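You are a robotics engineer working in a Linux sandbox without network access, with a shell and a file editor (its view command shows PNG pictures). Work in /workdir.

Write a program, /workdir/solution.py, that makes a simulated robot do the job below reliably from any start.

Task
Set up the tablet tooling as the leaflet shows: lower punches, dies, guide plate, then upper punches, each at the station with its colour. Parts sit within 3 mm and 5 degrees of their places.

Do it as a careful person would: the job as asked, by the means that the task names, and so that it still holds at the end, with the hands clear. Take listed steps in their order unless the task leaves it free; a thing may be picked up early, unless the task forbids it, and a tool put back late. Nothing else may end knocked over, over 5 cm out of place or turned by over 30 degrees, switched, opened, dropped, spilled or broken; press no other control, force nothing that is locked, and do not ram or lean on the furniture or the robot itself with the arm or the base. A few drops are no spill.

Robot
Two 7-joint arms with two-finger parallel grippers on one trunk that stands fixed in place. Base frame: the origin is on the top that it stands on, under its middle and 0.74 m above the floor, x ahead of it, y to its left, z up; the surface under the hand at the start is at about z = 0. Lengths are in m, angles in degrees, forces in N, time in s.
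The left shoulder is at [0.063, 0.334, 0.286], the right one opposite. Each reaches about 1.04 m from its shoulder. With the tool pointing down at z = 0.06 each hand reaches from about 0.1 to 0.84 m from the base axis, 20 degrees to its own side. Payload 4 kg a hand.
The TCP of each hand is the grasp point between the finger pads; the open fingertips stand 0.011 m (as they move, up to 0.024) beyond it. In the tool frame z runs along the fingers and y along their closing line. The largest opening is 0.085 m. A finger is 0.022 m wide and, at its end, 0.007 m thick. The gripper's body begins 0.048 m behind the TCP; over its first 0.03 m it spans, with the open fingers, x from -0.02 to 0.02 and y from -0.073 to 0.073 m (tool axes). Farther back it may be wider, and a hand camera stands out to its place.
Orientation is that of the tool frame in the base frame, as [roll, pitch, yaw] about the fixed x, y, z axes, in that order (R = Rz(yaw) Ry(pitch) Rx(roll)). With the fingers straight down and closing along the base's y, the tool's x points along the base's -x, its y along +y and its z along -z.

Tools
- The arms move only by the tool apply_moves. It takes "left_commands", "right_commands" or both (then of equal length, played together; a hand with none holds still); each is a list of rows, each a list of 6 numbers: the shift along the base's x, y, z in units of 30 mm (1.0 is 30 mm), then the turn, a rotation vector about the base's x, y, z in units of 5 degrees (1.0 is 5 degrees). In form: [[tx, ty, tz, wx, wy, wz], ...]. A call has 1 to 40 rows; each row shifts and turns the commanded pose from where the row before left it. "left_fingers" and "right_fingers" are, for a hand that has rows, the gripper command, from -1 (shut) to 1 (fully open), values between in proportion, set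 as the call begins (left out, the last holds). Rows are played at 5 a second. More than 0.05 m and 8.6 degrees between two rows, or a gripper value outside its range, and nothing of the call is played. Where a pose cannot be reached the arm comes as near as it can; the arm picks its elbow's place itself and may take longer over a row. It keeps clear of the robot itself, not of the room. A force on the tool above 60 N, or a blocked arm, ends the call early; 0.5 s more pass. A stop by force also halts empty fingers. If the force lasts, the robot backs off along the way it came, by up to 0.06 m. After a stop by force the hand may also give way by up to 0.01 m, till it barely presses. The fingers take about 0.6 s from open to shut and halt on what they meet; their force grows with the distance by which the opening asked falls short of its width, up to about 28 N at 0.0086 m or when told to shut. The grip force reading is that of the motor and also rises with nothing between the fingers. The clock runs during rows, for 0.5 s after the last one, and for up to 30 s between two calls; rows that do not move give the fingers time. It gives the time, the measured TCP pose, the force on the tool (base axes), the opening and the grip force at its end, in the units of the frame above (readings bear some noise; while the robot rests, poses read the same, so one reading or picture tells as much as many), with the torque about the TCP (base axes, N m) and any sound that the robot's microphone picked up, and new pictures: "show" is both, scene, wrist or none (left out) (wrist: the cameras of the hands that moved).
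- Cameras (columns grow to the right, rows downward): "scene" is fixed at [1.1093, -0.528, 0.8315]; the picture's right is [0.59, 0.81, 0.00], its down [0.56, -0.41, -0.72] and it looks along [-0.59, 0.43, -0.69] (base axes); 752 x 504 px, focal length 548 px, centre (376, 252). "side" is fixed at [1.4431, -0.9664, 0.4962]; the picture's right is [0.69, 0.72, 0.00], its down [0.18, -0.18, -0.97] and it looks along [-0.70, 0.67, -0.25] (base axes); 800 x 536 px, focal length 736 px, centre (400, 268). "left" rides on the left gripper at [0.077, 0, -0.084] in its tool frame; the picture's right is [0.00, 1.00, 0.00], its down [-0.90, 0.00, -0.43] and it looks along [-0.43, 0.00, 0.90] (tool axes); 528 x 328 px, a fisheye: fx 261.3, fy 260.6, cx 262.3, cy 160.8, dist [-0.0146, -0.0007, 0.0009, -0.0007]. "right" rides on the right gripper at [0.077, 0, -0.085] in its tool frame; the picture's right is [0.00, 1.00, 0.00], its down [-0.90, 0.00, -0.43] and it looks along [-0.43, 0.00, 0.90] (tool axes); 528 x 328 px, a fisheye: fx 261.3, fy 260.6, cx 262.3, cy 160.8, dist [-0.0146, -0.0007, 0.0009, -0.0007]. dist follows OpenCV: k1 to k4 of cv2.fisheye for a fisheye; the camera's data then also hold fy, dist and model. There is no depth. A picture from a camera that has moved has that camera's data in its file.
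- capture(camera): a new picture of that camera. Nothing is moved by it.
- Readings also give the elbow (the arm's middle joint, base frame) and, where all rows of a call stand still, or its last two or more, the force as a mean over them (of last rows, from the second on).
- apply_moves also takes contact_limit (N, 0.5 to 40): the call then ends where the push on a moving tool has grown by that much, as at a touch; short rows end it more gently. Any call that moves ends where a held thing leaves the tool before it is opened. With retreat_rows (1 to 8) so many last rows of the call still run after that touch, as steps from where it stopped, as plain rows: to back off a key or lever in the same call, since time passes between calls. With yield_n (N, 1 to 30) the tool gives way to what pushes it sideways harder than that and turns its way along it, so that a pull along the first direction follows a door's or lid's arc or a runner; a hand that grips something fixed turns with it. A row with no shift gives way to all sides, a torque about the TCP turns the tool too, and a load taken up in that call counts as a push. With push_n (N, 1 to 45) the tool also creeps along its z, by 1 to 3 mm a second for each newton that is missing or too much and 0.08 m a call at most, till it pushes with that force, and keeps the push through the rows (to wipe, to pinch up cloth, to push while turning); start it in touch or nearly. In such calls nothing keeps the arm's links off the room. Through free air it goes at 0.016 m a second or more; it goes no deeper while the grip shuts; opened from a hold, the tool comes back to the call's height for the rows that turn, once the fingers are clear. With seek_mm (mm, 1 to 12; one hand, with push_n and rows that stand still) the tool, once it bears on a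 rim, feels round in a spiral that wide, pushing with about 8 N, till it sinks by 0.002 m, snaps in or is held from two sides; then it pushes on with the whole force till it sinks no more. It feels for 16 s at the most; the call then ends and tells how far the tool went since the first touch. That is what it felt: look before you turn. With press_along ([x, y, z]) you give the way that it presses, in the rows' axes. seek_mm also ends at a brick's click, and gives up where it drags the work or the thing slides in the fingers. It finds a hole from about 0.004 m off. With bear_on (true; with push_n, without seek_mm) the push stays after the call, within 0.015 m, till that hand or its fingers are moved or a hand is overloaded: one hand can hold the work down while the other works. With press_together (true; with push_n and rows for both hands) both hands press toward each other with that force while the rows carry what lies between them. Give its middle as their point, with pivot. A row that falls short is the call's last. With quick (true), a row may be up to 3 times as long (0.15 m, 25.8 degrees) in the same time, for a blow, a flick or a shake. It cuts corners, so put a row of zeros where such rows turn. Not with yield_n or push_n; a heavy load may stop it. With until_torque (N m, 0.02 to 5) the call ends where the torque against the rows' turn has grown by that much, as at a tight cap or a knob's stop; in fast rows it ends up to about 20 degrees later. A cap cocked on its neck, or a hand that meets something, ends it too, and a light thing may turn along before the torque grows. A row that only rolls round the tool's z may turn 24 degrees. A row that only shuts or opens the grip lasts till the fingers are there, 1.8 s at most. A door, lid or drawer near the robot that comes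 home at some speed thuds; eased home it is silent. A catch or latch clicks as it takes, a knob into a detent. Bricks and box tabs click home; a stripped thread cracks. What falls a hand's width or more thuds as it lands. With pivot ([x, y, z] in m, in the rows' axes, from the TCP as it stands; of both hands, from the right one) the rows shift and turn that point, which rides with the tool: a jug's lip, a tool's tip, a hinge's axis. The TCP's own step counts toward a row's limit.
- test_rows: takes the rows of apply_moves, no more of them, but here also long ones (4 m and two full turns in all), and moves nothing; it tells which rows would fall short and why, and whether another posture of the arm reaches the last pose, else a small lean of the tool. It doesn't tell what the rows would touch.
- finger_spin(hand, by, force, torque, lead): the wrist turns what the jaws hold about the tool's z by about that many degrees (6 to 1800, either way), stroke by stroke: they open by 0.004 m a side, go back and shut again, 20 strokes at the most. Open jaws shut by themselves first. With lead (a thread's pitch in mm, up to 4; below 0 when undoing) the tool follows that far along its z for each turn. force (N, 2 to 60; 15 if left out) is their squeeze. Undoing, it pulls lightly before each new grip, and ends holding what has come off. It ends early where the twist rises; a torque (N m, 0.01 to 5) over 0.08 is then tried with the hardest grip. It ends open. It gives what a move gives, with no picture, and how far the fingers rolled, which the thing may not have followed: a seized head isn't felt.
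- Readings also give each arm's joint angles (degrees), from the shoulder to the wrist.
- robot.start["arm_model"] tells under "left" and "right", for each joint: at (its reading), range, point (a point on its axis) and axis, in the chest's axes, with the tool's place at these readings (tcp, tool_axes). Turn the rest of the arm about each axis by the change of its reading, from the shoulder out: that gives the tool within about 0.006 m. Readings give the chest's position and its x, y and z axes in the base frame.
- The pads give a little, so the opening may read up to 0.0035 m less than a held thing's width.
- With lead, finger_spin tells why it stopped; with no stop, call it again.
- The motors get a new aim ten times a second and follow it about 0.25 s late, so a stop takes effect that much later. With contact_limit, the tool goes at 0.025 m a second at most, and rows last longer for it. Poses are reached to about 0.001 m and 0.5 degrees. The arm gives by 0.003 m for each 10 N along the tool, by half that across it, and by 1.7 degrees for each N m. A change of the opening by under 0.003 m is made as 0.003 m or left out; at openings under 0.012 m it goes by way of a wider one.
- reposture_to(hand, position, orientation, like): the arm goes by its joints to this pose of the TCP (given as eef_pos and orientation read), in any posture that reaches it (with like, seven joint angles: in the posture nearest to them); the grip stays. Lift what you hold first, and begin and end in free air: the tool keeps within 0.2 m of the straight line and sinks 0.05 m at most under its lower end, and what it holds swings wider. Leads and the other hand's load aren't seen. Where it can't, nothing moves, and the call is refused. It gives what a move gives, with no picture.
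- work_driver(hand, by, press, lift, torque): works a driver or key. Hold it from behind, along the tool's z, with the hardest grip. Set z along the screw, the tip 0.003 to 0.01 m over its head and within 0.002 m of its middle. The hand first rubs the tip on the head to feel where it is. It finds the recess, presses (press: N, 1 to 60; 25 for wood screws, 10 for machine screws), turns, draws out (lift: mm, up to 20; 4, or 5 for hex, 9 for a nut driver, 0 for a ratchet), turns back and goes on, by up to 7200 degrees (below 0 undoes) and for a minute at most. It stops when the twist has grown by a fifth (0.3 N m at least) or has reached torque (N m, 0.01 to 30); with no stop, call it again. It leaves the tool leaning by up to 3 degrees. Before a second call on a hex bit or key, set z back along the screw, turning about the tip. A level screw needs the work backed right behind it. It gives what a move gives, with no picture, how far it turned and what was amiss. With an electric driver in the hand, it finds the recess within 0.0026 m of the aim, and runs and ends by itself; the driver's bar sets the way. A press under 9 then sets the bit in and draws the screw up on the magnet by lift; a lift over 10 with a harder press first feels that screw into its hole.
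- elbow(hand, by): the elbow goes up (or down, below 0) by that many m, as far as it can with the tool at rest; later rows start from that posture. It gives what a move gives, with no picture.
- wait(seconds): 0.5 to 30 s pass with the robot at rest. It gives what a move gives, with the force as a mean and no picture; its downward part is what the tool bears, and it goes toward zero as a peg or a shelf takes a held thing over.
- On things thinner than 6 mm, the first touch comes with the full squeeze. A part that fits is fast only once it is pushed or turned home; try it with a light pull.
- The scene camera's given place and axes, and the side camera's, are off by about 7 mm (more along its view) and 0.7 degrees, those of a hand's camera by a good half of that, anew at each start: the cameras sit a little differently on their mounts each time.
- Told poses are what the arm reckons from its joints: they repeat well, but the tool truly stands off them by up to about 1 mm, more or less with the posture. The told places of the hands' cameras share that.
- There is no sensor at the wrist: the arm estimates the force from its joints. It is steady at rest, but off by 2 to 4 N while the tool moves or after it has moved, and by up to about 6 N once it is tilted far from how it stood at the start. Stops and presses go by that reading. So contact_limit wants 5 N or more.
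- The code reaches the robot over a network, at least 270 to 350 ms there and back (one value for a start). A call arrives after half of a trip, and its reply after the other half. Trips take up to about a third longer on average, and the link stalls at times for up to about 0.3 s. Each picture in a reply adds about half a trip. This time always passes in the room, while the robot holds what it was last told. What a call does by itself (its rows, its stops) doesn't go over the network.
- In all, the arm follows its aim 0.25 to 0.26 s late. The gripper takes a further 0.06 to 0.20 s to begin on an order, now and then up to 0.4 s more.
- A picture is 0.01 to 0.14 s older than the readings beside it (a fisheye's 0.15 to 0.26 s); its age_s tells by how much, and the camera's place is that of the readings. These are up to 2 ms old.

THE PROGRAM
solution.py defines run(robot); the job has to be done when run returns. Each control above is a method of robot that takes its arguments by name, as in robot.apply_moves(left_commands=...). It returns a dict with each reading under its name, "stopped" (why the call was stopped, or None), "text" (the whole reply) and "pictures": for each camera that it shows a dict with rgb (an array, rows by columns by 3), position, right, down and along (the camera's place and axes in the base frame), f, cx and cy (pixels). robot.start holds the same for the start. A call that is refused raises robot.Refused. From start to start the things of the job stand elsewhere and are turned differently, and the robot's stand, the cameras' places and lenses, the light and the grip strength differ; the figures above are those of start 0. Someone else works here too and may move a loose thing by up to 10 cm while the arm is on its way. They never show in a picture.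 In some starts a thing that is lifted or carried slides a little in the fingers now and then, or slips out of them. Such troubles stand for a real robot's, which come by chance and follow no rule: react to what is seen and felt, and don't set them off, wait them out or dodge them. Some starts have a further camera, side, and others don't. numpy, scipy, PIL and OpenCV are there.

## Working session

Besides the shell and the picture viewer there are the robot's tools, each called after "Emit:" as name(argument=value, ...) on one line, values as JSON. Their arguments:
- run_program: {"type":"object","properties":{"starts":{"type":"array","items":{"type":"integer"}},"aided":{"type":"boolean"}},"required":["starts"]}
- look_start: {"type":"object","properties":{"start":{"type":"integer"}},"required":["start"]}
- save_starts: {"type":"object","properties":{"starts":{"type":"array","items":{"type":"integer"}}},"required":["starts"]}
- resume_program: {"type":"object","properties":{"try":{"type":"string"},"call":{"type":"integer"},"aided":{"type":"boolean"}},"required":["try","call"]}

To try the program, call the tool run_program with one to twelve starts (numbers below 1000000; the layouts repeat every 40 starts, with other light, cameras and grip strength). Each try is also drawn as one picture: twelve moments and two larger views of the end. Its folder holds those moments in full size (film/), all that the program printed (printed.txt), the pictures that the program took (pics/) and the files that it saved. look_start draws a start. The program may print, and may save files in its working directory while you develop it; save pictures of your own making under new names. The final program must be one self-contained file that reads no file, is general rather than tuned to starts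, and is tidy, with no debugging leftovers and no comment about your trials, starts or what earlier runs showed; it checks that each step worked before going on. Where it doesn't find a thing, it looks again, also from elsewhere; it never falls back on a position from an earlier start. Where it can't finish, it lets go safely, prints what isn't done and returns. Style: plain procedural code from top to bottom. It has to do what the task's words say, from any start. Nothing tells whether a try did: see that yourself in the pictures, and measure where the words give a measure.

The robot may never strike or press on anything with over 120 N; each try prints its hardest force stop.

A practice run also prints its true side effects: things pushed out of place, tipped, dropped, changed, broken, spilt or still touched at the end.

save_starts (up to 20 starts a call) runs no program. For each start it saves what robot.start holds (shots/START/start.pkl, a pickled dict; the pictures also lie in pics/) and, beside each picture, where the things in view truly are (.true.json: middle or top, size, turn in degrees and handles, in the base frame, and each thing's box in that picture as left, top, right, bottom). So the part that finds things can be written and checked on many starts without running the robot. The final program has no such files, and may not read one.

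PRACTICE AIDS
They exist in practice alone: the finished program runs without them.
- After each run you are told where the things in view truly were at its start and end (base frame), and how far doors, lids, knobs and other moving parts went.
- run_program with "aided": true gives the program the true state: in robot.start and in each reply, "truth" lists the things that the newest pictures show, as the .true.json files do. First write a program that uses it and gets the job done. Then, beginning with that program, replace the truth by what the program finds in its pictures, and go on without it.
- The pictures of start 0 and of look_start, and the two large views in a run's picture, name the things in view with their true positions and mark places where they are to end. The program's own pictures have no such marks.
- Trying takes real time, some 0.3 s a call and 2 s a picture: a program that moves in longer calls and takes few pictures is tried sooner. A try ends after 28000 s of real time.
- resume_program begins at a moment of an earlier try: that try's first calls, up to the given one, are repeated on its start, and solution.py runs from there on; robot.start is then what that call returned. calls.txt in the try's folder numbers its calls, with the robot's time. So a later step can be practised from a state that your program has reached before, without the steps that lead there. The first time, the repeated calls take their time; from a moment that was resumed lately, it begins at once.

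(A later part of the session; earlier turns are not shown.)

```bash
cd /workdir && ls -la . src dev runs && cat src/a_base.py
```

```text
.:
total 72
drwxr-xr-x  9 agent agent  4096 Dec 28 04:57 .
drwxr-xr-x 22 root  root   4096 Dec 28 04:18 ..
drwxr-xr-x  3 agent agent  4096 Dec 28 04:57 dev
drwxr-xr-x  2 agent agent  4096 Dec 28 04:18 pics
drwxr-xr-x  6 agent agent  4096 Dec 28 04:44 runs
drwxr-xr-x 42 agent agent  4096 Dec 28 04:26 shots
-rw-r--r--  1 agent agent 30690 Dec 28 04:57 solution.py
drwxr-xr-x  2 agent agent  4096 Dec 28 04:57 src
drwxr-xr-x  3 agent agent  4096 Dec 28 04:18 start0
drwxr-xr-x  2 agent agent  4096 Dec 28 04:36 v

dev:
total 84
drwxr-xr-x 3 agent agent  4096 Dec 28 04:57 .
drwxr-xr-x 9 agent agent  4096 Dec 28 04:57 ..
drwxr-xr-x 2 agent agent  4096 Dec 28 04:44 __pycache__
-rw-r--r-- 1 agent agent  2628 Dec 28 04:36 ba0.py
-rw-r--r-- 1 agent agent   262 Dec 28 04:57 build.py
-rw-r--r-- 1 agent agent   389 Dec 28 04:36 cal0.pkl
-rw-r--r-- 1 agent agent  2391 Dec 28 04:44 ex.py
-rw-r--r-- 1 agent agent   521 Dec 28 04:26 lay.py
-rw-r--r-- 1 agent agent  3959 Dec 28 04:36 lib.py
-rw-r--r-- 1 agent agent 29385 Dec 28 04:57 main.py
-rw-r--r-- 1 agent agent   571 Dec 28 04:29 mont.py
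-rw-r--r-- 1 agent agent   557 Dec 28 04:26 summ.py
-rw-r--r-- 1 agent agent   988 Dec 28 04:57 t_head.py
-rw-r--r-- 1 agent agent  1305 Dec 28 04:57 wrap.py

runs:
total 24
drwxr-xr-x 6 agent agent 4096 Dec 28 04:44 .
drwxr-xr-x 9 agent agent 4096 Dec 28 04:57 ..
drwxr-xr-x 4 agent agent 4096 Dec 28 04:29 003_start0
drwxr-xr-x 4 agent agent 4096 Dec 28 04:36 004_start0
drwxr-xr-x 4 agent agent 4096 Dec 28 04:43 005_start0
drwxr-xr-x 4 agent agent 4096 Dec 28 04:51 006_start0

src:
total 44
drwxr-xr-x 2 agent agent  4096 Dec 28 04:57 .
drwxr-xr-x 9 agent agent  4096 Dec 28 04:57 ..
-rw-r--r-- 1 agent agent 15668 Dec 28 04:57 a_base.py
-rw-r--r-- 1 agent agent 13155 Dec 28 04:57 b_see.py
-rw-r--r-- 1 agent agent   562 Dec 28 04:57 z_run.py
"""Sets up the tablet tooling: lower punches, dies, guide plate, then upper punches.

The hand cameras are calibrated on the coloured rings of the tooling head. Each part is
found by fitting its outline, taken with a grasp that is checked for reach and clearance,
measured again in the fingers, lowered to its seat and checked there. A part that lies on
its side is turned upright in the air and passed to the other hand.

Lengths are in metres and angles in degrees. A pose is a pair (position, rotation matrix).
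A part's own frame has its origin in the middle of its foot and z along its axis.
"""
import itertools
from types import SimpleNamespace

import cv2
import numpy as np
from scipy.optimize import least_squares, linear_sum_assignment
from scipy.spatial.transform import Rotation

# ------------------------------------------------------------------------------ the kit

HANDS = ("left", "right")
HUES = {"red": 0.0, "yellow": 45.0, "green": 138.0, "blue": 222.0}
TIP_RADIUS = {"red": 0.004, "yellow": 0.005, "green": 0.00625, "blue": 0.008}

BOARD_TOP = 0.009
HEAD_TOP = 0.089
POST_TOP = 0.139
STATION_RADIUS = 0.038
RING_RADIUS = 0.0215
LOOSE_TOP = 0.104
SEAT_HEIGHT = {"lower punch": 0.021, "die": 0.075, "guide plate": 0.127, "upper punch": 0.091}

# Boxes in the kit's frame (origin under the head, x toward the board's front): low and high corner.
BOARD = ((-0.12, -0.38, -0.01), (0.16, 0.38, BOARD_TOP))
RACKS = (((0.058, -0.378, 0.0), (0.102, -0.172, 0.035)),
         ((-0.062, 0.142, 0.0), (-0.018, 0.363, 0.055)))

UP = np.array([0.0, 0.0, 1.0])
TOOL_DOWN = np.diag([-1.0, 1.0, -1.0])
FULL_OPENING = 0.085


class Unfinished(Exception):
    """The job cannot be carried on."""


# ----------------------------------------------------------------------------- geometry

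def turn(axis, degrees):
    """Rotation matrices about 'x', 'y' or 'z', one for each angle."""
    angle = np.radians(np.asarray(degrees, float))
    i, j, k = {"x": (1, 2, 0), "y": (2, 0, 1), "z": (0, 1, 2)}[axis]
    matrix = np.zeros(angle.shape + (3, 3))
    matrix[..., i, i] = matrix[..., j, j] = np.cos(angle)
    matrix[..., j, i] = np.sin(angle)
    matrix[..., i, j] = -np.sin(angle)
    matrix[..., k, k] = 1.0
    return matrix


def spin(vector):
    """Rotation matrix of a rotation vector in radians."""
    return cv2.Rodrigues(np.asarray(vector, float))[0]


def unit(vectors):
    return vectors / (np.linalg.norm(vectors, axis=-1, keepdims=True) + 1e-12)


def around(degrees):
    """Level unit vectors at these bearings."""
    return turn("z", degrees)[..., 0]


def compose(outer, inner):
    return outer[0] + outer[1] @ inner[0], outer[1] @ inner[1]


def invert(pose):
    return -pose[1].T @ pose[0], pose[1].T


def place(pose, points):
    return pose[0] + np.asarray(points) @ pose[1].T


def raised(pose, height):
    return pose[0] + height * UP, pose[1]


def tilt_of(pose):
    return np.degrees(np.arccos(np.clip(pose[1][2, 2], -1.0, 1.0)))


def frame_along(axis):
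    """The least rotation that takes z to this axis."""
    return Rotation.align_vectors([axis], [UP])[0].as_matrix()


# ------------------------------------------------------------------------------- solids

def box(pose, low, high):
    low, high = np.array(low, float), np.array(high, float)
    return place(pose, (low + high) / 2), pose[1], abs(high - low) / 2, False


def cylinder(pose, radius, foot, top):
    return place(pose, (foot + top) / 2 * UP), pose[1], np.array([radius, radius, (top - foot) / 2]), True


def distance_to(solids, points):
    """Signed distance from each point to the nearest of these solids."""
    nearest = np.ones(points.shape[:-1])
    flat = points.reshape(-1, 3)
    if not len(flat):
        return nearest
    low, high = flat.min(0) - 0.04, flat.max(0) + 0.04
    for centre, axes, half, is_round in solids:
        extent = abs(axes) @ half
        if np.any(centre + extent < low) or np.any(centre - extent > high):
            continue
        x, y, z = abs(axes.T @ (flat - centre).T)
        if is_round:
            x = np.hypot(x, y) - half[0]
            y = np.minimum(x, 0.0)
        else:
            x, y = x - half[0], y - half[1]
        z = z - half[2]
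        outside = np.sqrt(np.maximum(x, 0) ** 2 + np.maximum(y, 0) ** 2 + np.maximum(z, 0) ** 2)
        inside = np.minimum(np.maximum(x if is_round else np.maximum(x, y), z), 0.0)
        nearest = np.minimum(nearest, (outside + inside).reshape(nearest.shape))
    return nearest


def fingertip(opening):
    """How far the fingertips stand beyond the TCP at this opening."""
    return np.sqrt(0.0575 ** 2 - (opening / 2 - 0.0055) ** 2) - 0.033


def finger_boxes(opening):
    tip, inner = fingertip(opening), opening / 2
    return [((-x, side * inner, tip - back), (x, side * (inner + thick), tip - front))
            for side in (-1, 1) for x, thick, front, back in ((0.011, 0.007, 0.0, 0.006), (0.011, 0.0145, 0.006, 0.04))]


def body_boxes(opening):
    tip, inner = fingertip(opening), opening / 2
    widest = 0.062 + 0.16 * opening
    knuckles = [((-0.018, side * (inner - 0.002), tip - 0.06), (0.018, side * (inner + 0.035), tip - 0.042))
                for side in (-1, 1)]
    return knuckles + [((-0.02, -widest, -0.095), (0.02, widest, -0.046)),
                       ((-0.056, -0.04, -0.125), (0.04, 0.04, -0.08)),
                       ((0.04, -0.015, -0.125), (0.099, 0.015, -0.079)),
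                       ((-0.047, -0.047, -0.36), (0.047, 0.047, -0.125)),
                       ((0.047, -0.047, -0.2), (0.082, 0.047, -0.145))]


def hand_solids(pose, opening):
    return [box(pose, *corners) for corners in finger_boxes(opening) + body_boxes(opening)]


def skin(boxes, spacing):
    """Points on the faces of these boxes."""
    points = []
    for low, high in boxes:
        lines = [np.linspace(a, b, int(np.ceil(abs(b - a) / spacing)) + 1) for a, b in zip(low, high)]
        grid = np.stack(np.meshgrid(*lines, indexing="ij"), -1)
        on_face = np.ones(grid.shape[:3], bool)
        on_face[1:-1, 1:-1, 1:-1] = False
        points.append(grid[on_face])
    return np.vstack(points)


def hand_points(opening):
    """Points on the hand in the tool frame, and the extra room that each of them needs."""
    fingers = skin(finger_boxes(opening), 0.006)
    knuckles = skin(body_boxes(opening)[:3], 0.013)
    body = skin(body_boxes(opening)[3:], 0.025)
    room = np.repeat([0.0, 0.003, 0.008], [len(fingers), len(knuckles), len(body)])
    return np.vstack([fingers, knuckles, body]), room


def clearance(solids, positions, rotations, points, room=0.0):
    """For each tool pose, the least gap between these tool-frame points and the solids."""
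    cloud = positions[:, None] + points @ np.swapaxes(rotations, 1, 2)
    return (distance_to(solids, cloud) - room).min(1)


def ground_solids(job):
    table = box((np.zeros(3), np.eye(3)), (-2, -2, -1), (2, 2, 0))
    return [table] + ([box(job.kit, *BOARD)] if job.kit else [])


def kit_solids(job):
    head = [cylinder(job.kit, 0.072, 0.0, 0.03), cylinder(job.kit, 0.064, 0.0, HEAD_TOP),
            cylinder(job.kit, 0.014, HEAD_TOP, POST_TOP)]
    return head + [box(job.kit, *rack) for rack in RACKS]


def leaflet_room(job):
    """The wedge behind the board in which the leaflet's stand may be."""
    if not job.kit:
        return [box((np.zeros(3), np.eye(3)), (-1, -1, 0), (1.5, 1, 0.265))]
    face = compose(job.kit, (np.array([-0.135, 0.0, 0.0]), turn("y", -32)))
    return [box(face, (-0.02, -0.35, 0.0), (0.0, 0.35, 0.315)),
            box(job.kit, (-0.45, -0.35, 0.0), (-0.3, 0.35, 0.27))]


def part_solids(part, pose):
    return [cylinder(pose, max(r0, r1), z0, z1) for (z0, r0), (z1, r1) in itertools.pairwise(part.profile) if z1 > z0]


def part_points(part):
    """Points on a part's surface in its own frame."""
    heights = np.union1d(np.arange(0, part.length, 0.012), part.profile[:, 0])
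    radii = np.interp(heights, *part.profile.T)
    points = radii[:, None, None] * around(np.arange(0, 360, 20)) + heights[:, None, None] * UP
    return points.reshape(-1, 3)


def obstacles(job, hand, skip=None):
    """Everything above the table and the board that this hand has to keep clear of."""
    solids = leaflet_room(job) + (kit_solids(job) if job.kit else [])
    for part in job.parts:
        if part is not skip and part is not job.held[hand] and part.pose:
            solids += part_solids(part, part.pose)
    other = other_hand(hand)
    solids += hand_solids(tool_pose(job, other), job.reading[other + "_width"])
    for arm in job.arms.values():
        solids.append(cylinder((arm.shoulder * [1, 1, 0], np.eye(3)), 0.065, 0.0, arm.shoulder[2] + 0.07))
    return solids


# --------------------------------------------------------------------------------- arms

def other_hand(hand):
    return HANDS[1 - HANDS.index(hand)]


def read_arm(start, hand):
    model = start["arm_model"][hand]
    points = np.array(model["point"] + [model["tcp"]])
    lengths = np.linalg.norm(points[[3, 5, 7]] - points[[1, 3, 5]], axis=1)
    shoulder = np.array([points[0, 0], points[0, 1], points[1, 2]]) + start["chest position"]
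    return SimpleNamespace(shoulder=shoulder, lengths=lengths, mirror=-np.sign(model["axis"][0][2]))


def forward(arm, joints):
    """Tool positions and rotations for rows of joint angles."""
    q = np.moveaxis(np.asarray(joints, float), -1, 0)
    upper = turn("z", -arm.mirror * q[0]) @ turn("y", q[1])
    fore = upper @ turn("z", arm.mirror * q[2]) @ turn("y", q[3])
    tool = fore @ turn("z", arm.mirror * q[4]) @ turn("y", q[5]) @ turn("z", arm.mirror * q[6] + 180)
    return arm.shoulder + sum(length * link[..., 2] for length, link in zip(arm.lengths, (upper, fore, tool))), tool


def inverse(arm, positions, rotations):
    """Elbow-up joint angles for these tool poses, and their margin to the limits (below 0: out of reach)."""
    upper, fore, tool = arm.lengths
    wrist = positions - tool * rotations[..., 2] - arm.shoulder
    bearing = np.degrees(np.arctan2(wrist[..., 1], wrist[..., 0]))
    bend = np.arccos(np.clip(((wrist ** 2).sum(-1) - upper ** 2 - fore ** 2) / (2 * upper * fore), -1, 1))
    pitch = np.degrees(np.arctan2(np.hypot(wrist[..., 0], wrist[..., 1]), wrist[..., 2])
                       - np.arctan2(fore * np.sin(bend), upper + fore * np.cos(bend)))
    bend = np.degrees(bend)
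    rest = np.swapaxes(turn("z", bearing) @ turn("y", pitch + bend), -1, -2) @ rotations @ turn("z", 180)
    roll = np.degrees(np.arctan2(rest[..., 1, 2], rest[..., 0, 2]))
    flex = np.degrees(np.arccos(np.clip(rest[..., 2, 2], -1, 1)))
    twist = np.degrees(np.arctan2(rest[..., 2, 1], -rest[..., 2, 0]))
    joints = np.stack([-arm.mirror * bearing, pitch, 0 * pitch, bend, arm.mirror * roll, flex, arm.mirror * twist], -1)
    margin = np.min([130 - abs(bearing), bend - 20, 141 - bend, 150 - abs(roll), flex - 18, 113 - flex,
                     168 - abs(twist)], axis=0)
    return joints, margin


def joints_of(job, hand):
    return np.array(job.reading[hand + "_joint angles"])


def tool_pose(job, hand):
    rotation = Rotation.from_euler("xyz", job.reading[hand + "_orientation"], degrees=True).as_matrix()
    return np.array(job.reading[hand + "_eef_pos"]), rotation


# ------------------------------------------------------------------------------- motion

def take_reading(job, reading):
    job.reading = reading
    for hand, part in job.held.items():
        if part:
            part.pose = compose(tool_pose(job, hand), job.in_hand[hand])


def roll_pitch_yaw(rotation):
    yaw = np.degrees(np.arctan2(rotation[1, 0], rotation[0, 0]))
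    rest = turn("z", -yaw) @ rotation
    return [float(np.degrees(np.arctan2(-rest[1, 2], rest[1, 1]))),
            float(np.degrees(np.arctan2(-rest[2, 0], rest[0, 0]))), float(yaw)]


def reposture(job, hand, joints, pose=None, splits=2):
    """Goes by the joints to this posture, in halves if the whole way is refused."""
    pose = pose or forward(job.arms[hand], joints)
    try:
        take_reading(job, job.robot.reposture_to(hand=hand, position=pose[0].tolist(),
                                                 orientation=roll_pitch_yaw(pose[1]), like=joints.tolist()))
    except job.robot.Refused:
        return (splits > 0 and reposture(job, hand, (joints_of(job, hand) + joints) / 2, None, splits - 1)
                and reposture(job, hand, joints, pose, splits - 1))
    arrived = not job.reading["stopped"] and np.linalg.norm(tool_pose(job, hand)[0] - pose[0]) < 0.004
    job.commanded[hand] = pose if arrived else tool_pose(job, hand)
    return arrived


def travel(job, hand, pose):
    """Takes the tool through free air to this pose, arching over whatever is in the way."""
    arm = job.arms[hand]
    start, (goal, margin) = joints_of(job, hand), inverse(arm, *pose)
    if margin < -6:
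        return False
    points, room = hand_points(job.reading[hand + "_width"])
    if job.held[hand]:
        load = place(job.in_hand[hand], part_points(job.held[hand]))
        points, room = np.vstack([points, load]), np.r_[room, np.zeros(len(load))]
    solids = obstacles(job, hand) + ground_solids(job)
    wanted = min(0.025, 0.85 * clearance(solids, *forward(arm, [start, goal]), points, room).min())
    lift = np.array([0, -1.0, 0, 0, 0, 0, 0])
    routes = [[goal]] + [[(start + goal) / 2 + by * lift, goal] for by in (5, 10, 16)]
    routes += [[start + by * lift, goal + by * lift, goal] for by in (8, 16, 26)]
    gaps = []
    for route in routes:
        legs = [np.linspace(a, b, 3 + int(abs(b - a)[:4].max() / 1.5 + abs(b - a)[4:].max() / 8))[1:]
                for a, b in itertools.pairwise([start] + route)]
        gaps.append(clearance(solids, *forward(arm, np.vstack(legs)), points, room).min())
        if gaps[-1] >= wanted:
            break
    if max(gaps) < min(wanted, 0.004):
        return False
    *stops, goal = routes[int(np.argmax(gaps))]
    return all(reposture(job, hand, stop) for stop in stops) and reposture(job, hand, goal, pose)


def slide(job, hand, pose, speed=0.1, **options):
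    """Moves the tool straight to this pose. Tells whether it got there unstopped."""
    start = job.commanded[hand]
    shift = pose[0] - start[0]
    twist = Rotation.from_matrix(pose[1] @ start[1].T).as_rotvec(degrees=True)
    count = int(np.clip(np.ceil(max(np.linalg.norm(shift) * 5 / speed, np.linalg.norm(twist) / 4)), 1, 39))
    rows = [(np.r_[shift / 0.03, twist / 5] / count).tolist()] * count + [[0.0] * 6]
    take_reading(job, job.robot.apply_moves(**{hand + "_commands": rows}, **options))
    reached = tool_pose(job, hand)[0]
    if not job.reading["stopped"] and np.linalg.norm(reached - pose[0]) < 0.004:
        job.commanded[hand] = pose
        return True
    share = (reached - start[0]) @ shift / (shift @ shift + 1e-12)
    job.commanded[hand] = start[0] + share * shift, spin(np.radians(twist) * np.clip(share, 0, 1)) @ start[1]
    return False


def set_fingers(job, hand, opening):
    """Drives the fingers to this opening and gives the opening that they came to."""
    order = float(np.clip(2 * opening / FULL_OPENING - 1, -1, 1))
    take_reading(job, job.robot.apply_moves(**{hand + "_commands": [[0.0] * 6] * 4, hand + "_fingers": order}))
    return job.reading[hand + "_width"]


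def park(job, hand):
    """Puts the hand high on its own side, out of the other's way."""
    arm = job.arms[hand]
    bearing = arm.mirror * 28
    pose = arm.shoulder * [1, 1, 0] + 0.36 * around(bearing) + 0.4 * UP, turn("z", bearing + 180) @ TOOL_DOWN
    return np.linalg.norm(tool_pose(job, hand)[0] - pose[0]) < 0.01 or travel(job, hand, pose)
```

```bash
cd /workdir && cat src/b_see.py src/z_run.py dev/build.py dev/wrap.py
```

```text
# ----------------------------------------------------------------------------- pictures

CAMERA_IN_TOOL = np.array([0.077, 0.0, -0.0845])
CAMERA_SLANT = 25.5


def make_view(picture, hand=None):
    """A picture with its camera, its brightness and the strength of each of the four colours."""
    rgb = picture["rgb"].astype(np.float32)
    red, green, blue = np.moveaxis(rgb, 2, 0)
    warm, limy = red - (green + blue) / 2, (green - blue) * np.sqrt(0.75)
    maps = {"grey": rgb.mean(2) / 255}
    for colour, hue in HUES.items():
        cos, sin, _ = around(hue)
        maps[colour] = ((warm * cos + limy * sin - 1.2 * abs(limy * cos - warm * sin))
                        / (rgb.max(2) + 25)).astype(np.float32)
    left, _, right = np.linalg.svd(np.column_stack([picture["right"], picture["down"], picture["along"]]))
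    told = np.array(picture["position"], float), left @ right
    return SimpleNamespace(hand=hand, maps=maps, told=told, camera=told, near=[], lens=picture.get("dist"),
                           focal=np.array([picture["f"], picture.get("fy", picture["f"])]),
                           centre=np.array([picture["cx"], picture["cy"]]))


def photograph(job, hand):
    view = make_view(job.robot.capture(camera=hand)["pictures"][hand], hand)
    view.camera = compose(view.told, job.mount[hand])
    view.near = [solid for side in HANDS for solid in hand_solids(tool_pose(job, side), job.reading[side + "_width"])
                 if distance_to([solid], view.camera[0][None])[0] > 0.02]
    return view


def project(view, points):
    x, y, z = np.moveaxis((points - view.camera[0]) @ view.camera[1], -1, 0)
    if view.lens is None:
        scale = 1 / np.maximum(z, 1e-3)
    else:
        off_axis = np.hypot(x, y) + 1e-12
        angle = np.arctan2(off_axis, z)
        scale = angle * np.polyval(np.r_[view.lens[::-1], 1.0], angle ** 2) / off_axis
    return np.stack([x * scale, y * scale], -1) * view.focal + view.centre


def rays(view, pixels):
    """Directions in the base frame that a hand camera sees at these pixels."""
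    flat = (pixels - view.centre) / view.focal
    bent = angle = np.linalg.norm(flat, axis=-1, keepdims=True)
    for _ in range(4):
        angle = bent / np.polyval(np.r_[view.lens[::-1], 1.0], angle ** 2)
    return np.concatenate([unit(flat) * np.sin(angle), np.cos(angle)], -1) @ view.camera[1].T


def in_frame(view, pixels, border=5):
    height, width = view.maps["grey"].shape
    inside = np.all((pixels > border) & (pixels < [width - border, height - border]), axis=-1)
    return inside & (np.linalg.norm(pixels - view.centre, axis=-1) < 0.53 * width - border)


def sample(image, pixels, smooth=cv2.INTER_CUBIC):
    return cv2.remap(image, pixels.astype(np.float32), None, smooth)


def hidden(eye, points, solids):
    """Which of these points the solids hide from the eye."""
    steps = np.r_[np.arange(0.003, 0.03, 0.003), np.arange(0.03, 0.15, 0.006)]
    lines = points[:, None] + steps[:, None] * unit(eye - points)[:, None]
    return distance_to(solids, lines).min(1) < -0.0004


def circle(centre, radius, count):
    """Points of a level circle, with their tangents and outward directions."""
    outward = around(np.arange(count) * 360 / count)
    return centre + radius * outward, np.cross(UP, outward), outward


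def edge_normals(view, points, tangents, outwards):
    """Pixels of these outline points, the outward normals there and how squarely each edge is seen."""
    pixels, along, out = project(view, np.stack([points, points + 1e-4 * tangents, points + 1e-4 * outwards]))
    normals = unit((along - pixels)[:, ::-1] * [1, -1])
    facing = ((out - pixels) * normals).sum(1) * np.linalg.norm(points - view.camera[0], axis=1) / (1e-4 * view.focal[0])
    return pixels, normals * np.where(facing < 0, -1, 1)[:, None], abs(facing)


def find_edges(image, pixels, normals, reach, signed=True):
    """Looks along each normal for the place where the image falls off. Gives offsets and strengths."""
    steps = np.arange(-reach - 1.5, reach + 1.6, 0.5)
    profile = sample(image, pixels[:, None] + steps[:, None] * normals[:, None])
    fall = profile[:, :-4] - profile[:, 4:]
    fall = fall if signed else abs(fall)
    steps = steps[2:-2]
    peak = np.zeros(fall.shape, bool)
    peak[:, 1:-1] = (fall[:, 1:-1] >= fall[:, :-2]) & (fall[:, 1:-1] > fall[:, 2:])
    best = np.argmax(np.where(peak, fall * (1 - 0.4 * (steps / (reach + 0.5)) ** 2), -1), axis=1)
    rows, middle = np.arange(len(best)), np.clip(best, 1, len(steps) - 2)
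    before, at, after = fall[rows, middle - 1], fall[rows, middle], fall[rows, middle + 1]
    offsets = steps[middle] + 0.25 * (before - after) / np.minimum(before - 2 * at + after, -1e-6)
    return offsets, np.where(peak[rows, best], at, 0.0)


def look(job, hand, target, distance=0.22, bearing=None, slant=28.0, unlike=()):
    """Takes a picture of the target from about this bearing and slant, or from another side than the given views."""
    options = np.array(list(itertools.product(np.arange(0, 360, 20), (0, 15, 30), (-22, -11, 0, 11),
                                              (distance, distance + 0.04, distance + 0.09))))
    yaw, lean, off_axis, reach = options.T
    rotations = turn("z", yaw) @ turn("y", lean) @ TOOL_DOWN
    sight = (rotations @ turn("y", -CAMERA_SLANT - off_axis))[..., 2]
    eyes = target - reach[:, None] * sight
    positions = eyes - rotations @ CAMERA_IN_TOOL
    joints, margin = inverse(job.arms[hand], positions, rotations)
    cost = (abs(np.degrees(np.arccos(-sight[:, 2])) - slant) / 10 + abs(off_axis) / 30 + (reach - distance) * 25
            + abs(joints - joints_of(job, hand)).max(1) / 70 + 100 * (margin < 0))
    if bearing is not None:
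        cost += np.linalg.norm(unit(-sight * [1, 1, 0]) - around(bearing), axis=1) * 3
    for view in unlike:
        cost += 12 * np.maximum(0, 0.55 - np.linalg.norm(sight - unit(target - view.camera[0]), axis=1))
    solids = obstacles(job, hand) + ground_solids(job)
    cover = [solid for solid in kit_solids(job) if distance_to([solid], target[None])[0] > 0.002] if job.kit else []
    best = np.argsort(cost)[:80]
    cost[best] += 100 * (clearance(solids, positions[best], rotations[best], *hand_points(FULL_OPENING)) < 0.02)
    cost[best] += [3 * hidden(eye, target[None], cover)[0] for eye in eyes[best]]
    for index in best[np.argsort(cost[best])][:4]:
        if cost[index] < 100 and travel(job, hand, (positions[index], rotations[index])):
            return [photograph(job, hand)]
    return []


# ----------------------------------------------------------------------------- the head

def spot_head(views):
    """The head's middle, the bearing of its first station and the colours in turn, roughly; or None."""
    step = 0.003
    grid = np.stack(np.meshgrid(np.arange(0.1, 0.95, step), np.arange(-0.65, 0.65, step), [HEAD_TOP],
                                indexing="ij"), -1)[:, :, 0]
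    radius = np.hypot(*np.mgrid[-10:11, -10:11]) * step
    ring, beside = abs(radius - 0.019) < 0.003, (radius < 0.011) | (abs(radius - 0.028) < 0.002)
    kernel = (ring / ring.sum() - beside / beside.sum()).astype(np.float32)
    best, found = 0.07, None
    for view in views:
        pixels = project(view, grid)
        rings = np.stack([cv2.filter2D(sample(view.maps[colour].clip(0), pixels, cv2.INTER_LINEAR), -1, kernel)
                          for colour in HUES])
        for bearing in range(0, 90, 5):
            shifts = np.round(around(bearing + np.arange(4) * 90)[:, :2] * STATION_RADIUS / step).astype(int)
            stations = np.stack([np.roll(rings, -shift, (1, 2)) for shift in shifts])
            score = np.sqrt(stations.max(0).clip(0)).mean(0) ** 2
            cell = np.unravel_index(np.argmax(score), score.shape)
            if score[cell] > best:
                order = linear_sum_assignment(-stations[:, :, cell[0], cell[1]])[1]
                best, found = score[cell], (grid[cell], bearing, [list(HUES)[k] for k in order])
    return found


def station_centres(middle, bearing):
    return middle + STATION_RADIUS * around(bearing + np.arange(4) * 90)


def calibrate(views, middle, bearing, colours):
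    """Fits the head's rings in one hand's views, together with that camera's seat on its mount.

    Gives the mount's correction, the head's middle and bearing, and the share of the rings that matched.
    """
    def unpack(values):
        return (values[:3] * 0.004, spin(values[3:6] * 0.007)), middle + values[6:9] * [0.02, 0.02, 0.0005], \
            bearing + values[9] * 10

    def ring_points(values):
        mount, centre, angle = unpack(values)
        for view in views:
            view.camera = compose(view.told, mount)
        return [circle(station, RING_RADIUS, 36) for station in station_centres(centre, angle)], centre

    def misfit(values, edges):
        rings = ring_points(values)[0]
        return np.concatenate([((project(view, rings[k][0][seen]) - pixels) * normals).sum(1)
                               for view, k, seen, pixels, normals in edges] + [0.5 * values])

    values, matched = np.zeros(10), 0.0
    for reach in (12, 8, 5, 3, 2):
        rings, centre = ring_points(values)
        post = [cylinder((centre, np.eye(3)), 0.016, 0.0, POST_TOP - HEAD_TOP)]
        edges, expected = [], 0
        for view, k in itertools.product(views, range(4)):
            pixels, normals, _ = edge_normals(view, *rings[k])
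            offsets, strength = find_edges(view.maps[colours[k]], pixels, normals, reach)
            visible = in_frame(view, pixels) & ~hidden(view.camera[0], rings[k][0], post + view.near)
            seen = visible & (strength > 0.12)
            expected += visible.sum()
            edges.append((view, k, seen, (pixels + offsets[:, None] * normals)[seen], normals[seen]))
        fit = least_squares(misfit, values, args=(edges,), loss="soft_l1", f_scale=reach / 8, max_nfev=15)
        values, matched = fit.x, (abs(fit.fun[:-10]) < 0.7).sum() / max(expected, 1)
    ring_points(values)
    return *unpack(values), matched


def orient_kit(views, middle, bearing):
    """The kit's frame: of the four ways round, the one with white racks where they belong."""
    def whiteness(kit):
        tops = [place(kit, np.linspace((x, low[1], high[2]), (x, high[1], high[2]), 12)[1:-1])
                for low, high in RACKS for x in (low[0] + 0.006, high[0] - 0.006)]
        bare = place(kit, [(x, y, BOARD_TOP) for x in (-0.1, 0.14) for y in np.linspace(-0.35, 0.35, 15)])
        contrast = 0.0
        for points, sign in [(top, 0.25) for top in tops] + [(bare, -1)]:
            pixels = [(view, project(view, points)) for view in views]
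            shades = np.concatenate([sample(view.maps["grey"], at[None])[0][in_frame(view, at)] for view, at in pixels])
            contrast += sign * (shades.mean() if len(shades) else 0.4)
        return contrast

    return max(((middle * [1, 1, 0], turn("z", bearing + 45 + quarter)) for quarter in range(0, 360, 90)), key=whiteness)


def find_head(job):
    """Finds the head, calibrates both cameras on it and notes where each arm reckons its stations to be."""
    views = [make_view(picture) for name, picture in job.robot.start["pictures"].items() if name != "side"]
    found = spot_head(views)
    for hand, x in itertools.product(HANDS, (0.5, 0.65, 0.35)):
        if found:
            break
        park(job, other_hand(hand))
        views += look(job, hand, np.array([x, job.arms[hand].mirror * 0.15, 0.0]), 0.45, slant=10)
        found = spot_head(views)
    if not found:
        raise Unfinished("the tooling head was not found")
    job.kit = orient_kit(views, *found[:2])
    for hand in HANDS:
        park(job, hand)
    survey = []
    for hand in HANDS:
        toward = found[0] - job.arms[hand].shoulder
        outward = np.degrees(np.arctan2(toward[1], toward[0]))
        shots = []
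        for sides in (((-120, 0.22, 25), (-45, 0.3, 5), (10, 0.21, 25), (70, 0.28, 20), (130, 0.22, 30)),
                      ((90, 0.26, 25), (-20, 0.24, 10), (-90, 0.3, 25))):
            for side, distance, slant in sides:
                shots += look(job, hand, found[0], distance, outward + side, slant)
            found = spot_head(shots) or found
            job.mount[hand], middle, bearing, matched = calibrate(shots, *found)
            if matched > 0.7 and len(shots) > 3:
                break
        else:
            raise Unfinished("the head's rings could not be measured")
        found = middle, bearing, found[2]
        job.kit = orient_kit(shots + survey, middle, bearing)
        job.stations[hand] = dict(zip(found[2], station_centres(middle, bearing)), middle=middle)
        survey += shots + survey_side(job, hand)
        park(job, hand)
    return survey


def survey_side(job, hand):
    """Pictures of this hand's half of the board and the table round it."""
    side = np.sign(job.kit[1][1, 1]) * job.arms[hand].mirror
    views = []
    for x, y in ((-0.05, 0.2), (0.14, 0.22), (0.12, 0.4), (-0.06, 0.41)):
        views += look(job, hand, place(job.kit, (x, side * y, 0.0)), 0.32, slant=12)
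    return views


def new_job(robot):
    job = SimpleNamespace(robot=robot, reading=robot.start, kit=None, stations={}, parts=[],
                          arms={hand: read_arm(robot.start, hand) for hand in HANDS},
                          mount={hand: (np.zeros(3), np.eye(3)) for hand in HANDS},
                          held=dict.fromkeys(HANDS), in_hand=dict.fromkeys(HANDS))
    job.commanded = {hand: tool_pose(job, hand) for hand in HANDS}
    return job


def run(robot):
    job = new_job(robot)
    views = find_head(job)
    print(job.mount, job.stations, job.kit)
import glob,sys
s=''.join(open(f).read() for f in sorted(glob.glob('/workdir/src/*.py')))
open('/workdir/dev/main.py','w').write(s)
if 'dev' in sys.argv: s+=open('/workdir/dev/wrap.py').read()
if 'only' not in sys.argv: open('/workdir/solution.py','w').write(s)


# ---- development wrapper: records every call
import pickle as _pk, time as _tm, traceback as _tb, gzip as _gz
_run=run
class _Rec:
    def __init__(s,robot):
        s._r=robot; s.Refused=robot.Refused; s.start=robot.start; s.f=open('rec.pkl','wb'); s.n=0; s._save('start',{},robot.start)
    def _save(s,name,kw,r):
        if isinstance(r,dict) and r.get('pictures'):
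            r=dict(r); r['pictures']={c:dict(p,rgb=cv2.imencode('.png',p['rgb'])[1]) for c,p in r['pictures'].items()}
        _pk.dump((name,kw,r),s.f); s.f.flush()
    def __getattr__(s,name):
        def call(**kw):
            s.n+=1
            try: r=getattr(s._r,name)(**kw)
            except s.Refused as e:
                print('  [%d] REFUSED'%s.n,name,str(e)[:300]); s._save(name,kw,str(e)); raise
            s._save(name,kw,r)
            extra=[l for l in r['text'].split('\n') if l and not l.startswith(('left_','right_','chest','clock','left joints','right joints')) and name!='capture']
            if extra and 'changed by as much' not in extra[0]: print('  [%d] t=%.0f'%(s.n,r.get('clock',0)),name,[e[:160] for e in extra])
            return r
        return call
def run(robot):
    t=_tm.time(); c=_tm.process_time()
    _run(_Rec(robot))
    print('real %.0f cpu %.0f'%(_tm.time()-t,_tm.process_time()-c))
```

Emit:
run_program(starts=[0,7], aided=true)

```text
start 0: the program ran to its end; ended at 111 s after 40 calls; force stops 0; side effects: none; picture: runs/007_start0/film.png
truly, at the start (base frame, m): red lower punch middle [0.712, -0.312, 0.01], turned 95.0 degrees; red die middle [0.54, -0.269, 0.02], turned 164.0 degrees; red upper punch middle [0.538, 0.343, 0.019], turned -38.0 degrees; yellow lower punch middle [0.665, -0.184, 0.044], turned -98.0 degrees; yellow die middle [0.507, -0.414, 0.017], turned -80.0 degrees; yellow upper punch middle [0.432, 0.222, 0.057], turned 162.0 degrees; green lower punch middle [0.605, -0.435, 0.035], turned -24.0 degrees; green die middle [0.452, -0.165, 0.02], turned 165.0 degrees; green upper punch middle [0.462, 0.089, 0.057], turned 108.0 degrees; blue lower punch middle [0.657, -0.236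, 0.044], turned 165.0 degrees; blue die middle [0.543, -0.322, 0.02], turned -63.0 degrees; blue upper punch middle [0.475, 0.255, 0.057], turned 90.0 degrees; punch guide plate middle [0.579, 0.205, 0.028], turned -93.0 degrees; tooling leaflet middle [0.25, -0.069, 0.133], turned 95.0 degrees; tooling head middle [0.515, -0.025, 0.074], turned 90.0 degrees; tooling kit board middle [0.535, -0.025, 0.028], turned 90.0 degrees
truly, at the end (base frame, m): red lower punch middle [0.712, -0.312, 0.01], turned 95.0 degrees; red die middle [0.54, -0.269, 0.02], turned 164.0 degrees; red upper punch middle [0.538, 0.343, 0.019], turned -38.0 degrees; yellow lower punch middle [0.665, -0.184, 0.044], turned -98.0 degrees; yellow die middle [0.507, -0.414, 0.017], turned -80.0 degrees; yellow upper punch middle [0.432, 0.222, 0.057], turned 162.0 degrees; green lower punch middle [0.605, -0.435, 0.035], turned -24.0 degrees; green die middle [0.452, -0.165, 0.02], turned 165.0 degrees; green upper punch middle [0.462, 0.089, 0.057], turned 108.0 degrees; blue lower punch middle [0.657, -0.236, 0.044], turned 165.0 degrees; blue die middle [0.543, -0.322, 0.02], turned -63.0 degrees; blue upper punch middle [0.475, 0.255, 0.057], turned 90.0 degrees; punch guide plate middle [0.579, 0.205, 0.028], turned -93.0 degrees
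{'left': (array([-0.00043828,  0.00459151,  0.0040157 ]), array([[ 0.99999538,  0.00268269, -0.0014299 ],
       [-0.00269466,  0.99996078, -0.00843647],
       [ 0.00140722,  0.00844028,  0.99996339]])), 'right': (array([-0.00241908, -0.00048717, -0.00153106]), array([[ 0.99999019,  0.00412335,  0.00161788],
       [-0.00412776,  0.99998775,  0.00273067],
       [-0.0016066 , -0.00273733,  0.99999496]]))} {'left': {'yellow': array([0.54161393, 0.00205104, 0.08967164]), 'green': array([0.48787405, 0.00188978, 0.08967164]), 'blue': array([ 0.48803532, -0.0518501 ,  0.08967164]), 'red': array([ 0.54177519, -0.05168883,  0.08967164]), 'middle': array([ 0.51482462, -0.02489953,  0.08967164])}, 'right': {'yellow': array([0.54149802, 0.00200422, 0.08865845]), 'green': array([0.48775792, 0.00197535, 0.08865845]), 'blue': array([ 0.48778679, -0.05176476,  0.08865845]), 'red': array([ 0.54152689, -0.05173589,  0.08865845]), 'middle': array([ 0.51464241, -0.02488027,  0.08865845])}} (array([ 0.51464241, -0.02488027,  0.        ]), array([[ 9.99999856e-01, -5.37243364e-04,  0.00000000e+00],
       [ 5.37243364e-04,  9.99999856e-01,  0.00000000e+00],
       [ 0.00000000e+00,  0.00000000e+00,  1.00000000e+00]]))
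real 86 cpu 6

start 7: the program ran to its end; ended at 115 s after 40 calls; force stops 0; side effects: none; picture: runs/007_start7/film.png
truly, at the start (base frame, m): red lower punch middle [0.757, -0.127, 0.044], turned 135.0 degrees; red die middle [0.621, -0.161, 0.02], turned 135.0 degrees; red upper punch middle [0.223, 0.286, 0.019], turned 61.0 degrees; yellow lower punch middle [0.684, 0.033, 0.044], turned -22.0 degrees; yellow die middle [0.735, -0.228, 0.02], turned 12.0 degrees; yellow upper punch middle [0.301, 0.159, 0.057], turned 135.0 degrees; green lower punch middle [0.823, -0.119, 0.044], turned 129.0 degrees; green die middle [0.58, -0.12, 0.02], turned 135.0 degrees; green upper punch middle [0.383, 0.122, 0.057], turned 112.0 degrees; blue lower punch middle [0.673, -0.124, 0.044], turned -88.0 degrees; blue die middle [0.662, -0.202, 0.02], turned 135.0 degrees; blue upper punch middle [0.229, 0.182, 0.057], turned -28.0 degrees; punch guide plate middle [0.487, 0.264, 0.027], turned -122.0 degrees; tooling leaflet middle [0.237, -0.171, 0.133], turned 146.0 degrees; tooling head middle [0.488, 0.028, 0.074], turned 135.0 degrees; tooling kit board middle [0.502, 0.042, 0.028], turned 135.0 degrees
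truly, at the end (base frame, m): red lower punch middle [0.757, -0.127, 0.044], turned 135.0 degrees; red die middle [0.621, -0.161, 0.02], turned 135.0 degrees; red upper punch middle [0.223, 0.286, 0.019], turned 61.0 degrees; yellow lower punch middle [0.684, 0.033, 0.044], turned -22.0 degrees; yellow die middle [0.735, -0.228, 0.02], turned 12.0 degrees; yellow upper punch middle [0.301, 0.159, 0.057], turned 135.0 degrees; green lower punch middle [0.823, -0.119, 0.044], turned 129.0 degrees; green die middle [0.58, -0.12, 0.02], turned 135.0 degrees; green upper punch middle [0.383, 0.122, 0.057], turned 112.0 degrees; blue lower punch middle [0.673, -0.124, 0.044], turned -88.0 degrees; blue die middle [0.662, -0.202, 0.02], turned 135.0 degrees; blue upper punch middle [0.229, 0.182, 0.057], turned -28.0 degrees; punch guide plate middle [0.487, 0.264, 0.027], turned -122.0 degrees
{'left': (array([-0.00140834,  0.00383979, -0.00214458]), array([[ 9.99995468e-01, -2.83233295e-03,  1.02105831e-03],
       [ 2.83306619e-03,  9.99995730e-01, -7.17392772e-04],
       [-1.01902206e-03,  7.20282247e-04,  9.99999221e-01]])), 'right': (array([-0.00485178, -0.0007545 , -0.00630972]), array([[ 9.99991460e-01, -4.04941656e-03, -8.25769689e-04],
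       [ 4.05325780e-03,  9.99980720e-01,  4.70433980e-03],
       [ 8.06703936e-04, -4.70764668e-03,  9.99988594e-01]]))} {'left': {'red': array([0.52625787, 0.02761936, 0.09066115]), 'yellow': array([0.48824187, 0.06560335, 0.09066115]), 'green': array([0.45025788, 0.02758736, 0.09066115]), 'blue': array([ 0.48827387, -0.01039664,  0.09066115]), 'middle': array([0.48825787, 0.02760336, 0.09066115])}, 'right': {'red': array([0.52575962, 0.02724749, 0.08945876]), 'yellow': array([0.48826327, 0.06574455, 0.08945876]), 'green': array([0.44976621, 0.0282482 , 0.08945876]), 'blue': array([ 0.48726256, -0.01024886,  0.08945876]), 'middle': array([0.48776292, 0.02774784, 0.08945876])}} (array([0.48776292, 0.02774784, 0.        ]), array([[ 0.71635616, -0.6977348 ,  0.        ],
       [ 0.6977348 ,  0.71635616,  0.        ],
       [ 0.        ,  0.        ,  1.        ]]))
real 91 cpu 6
```

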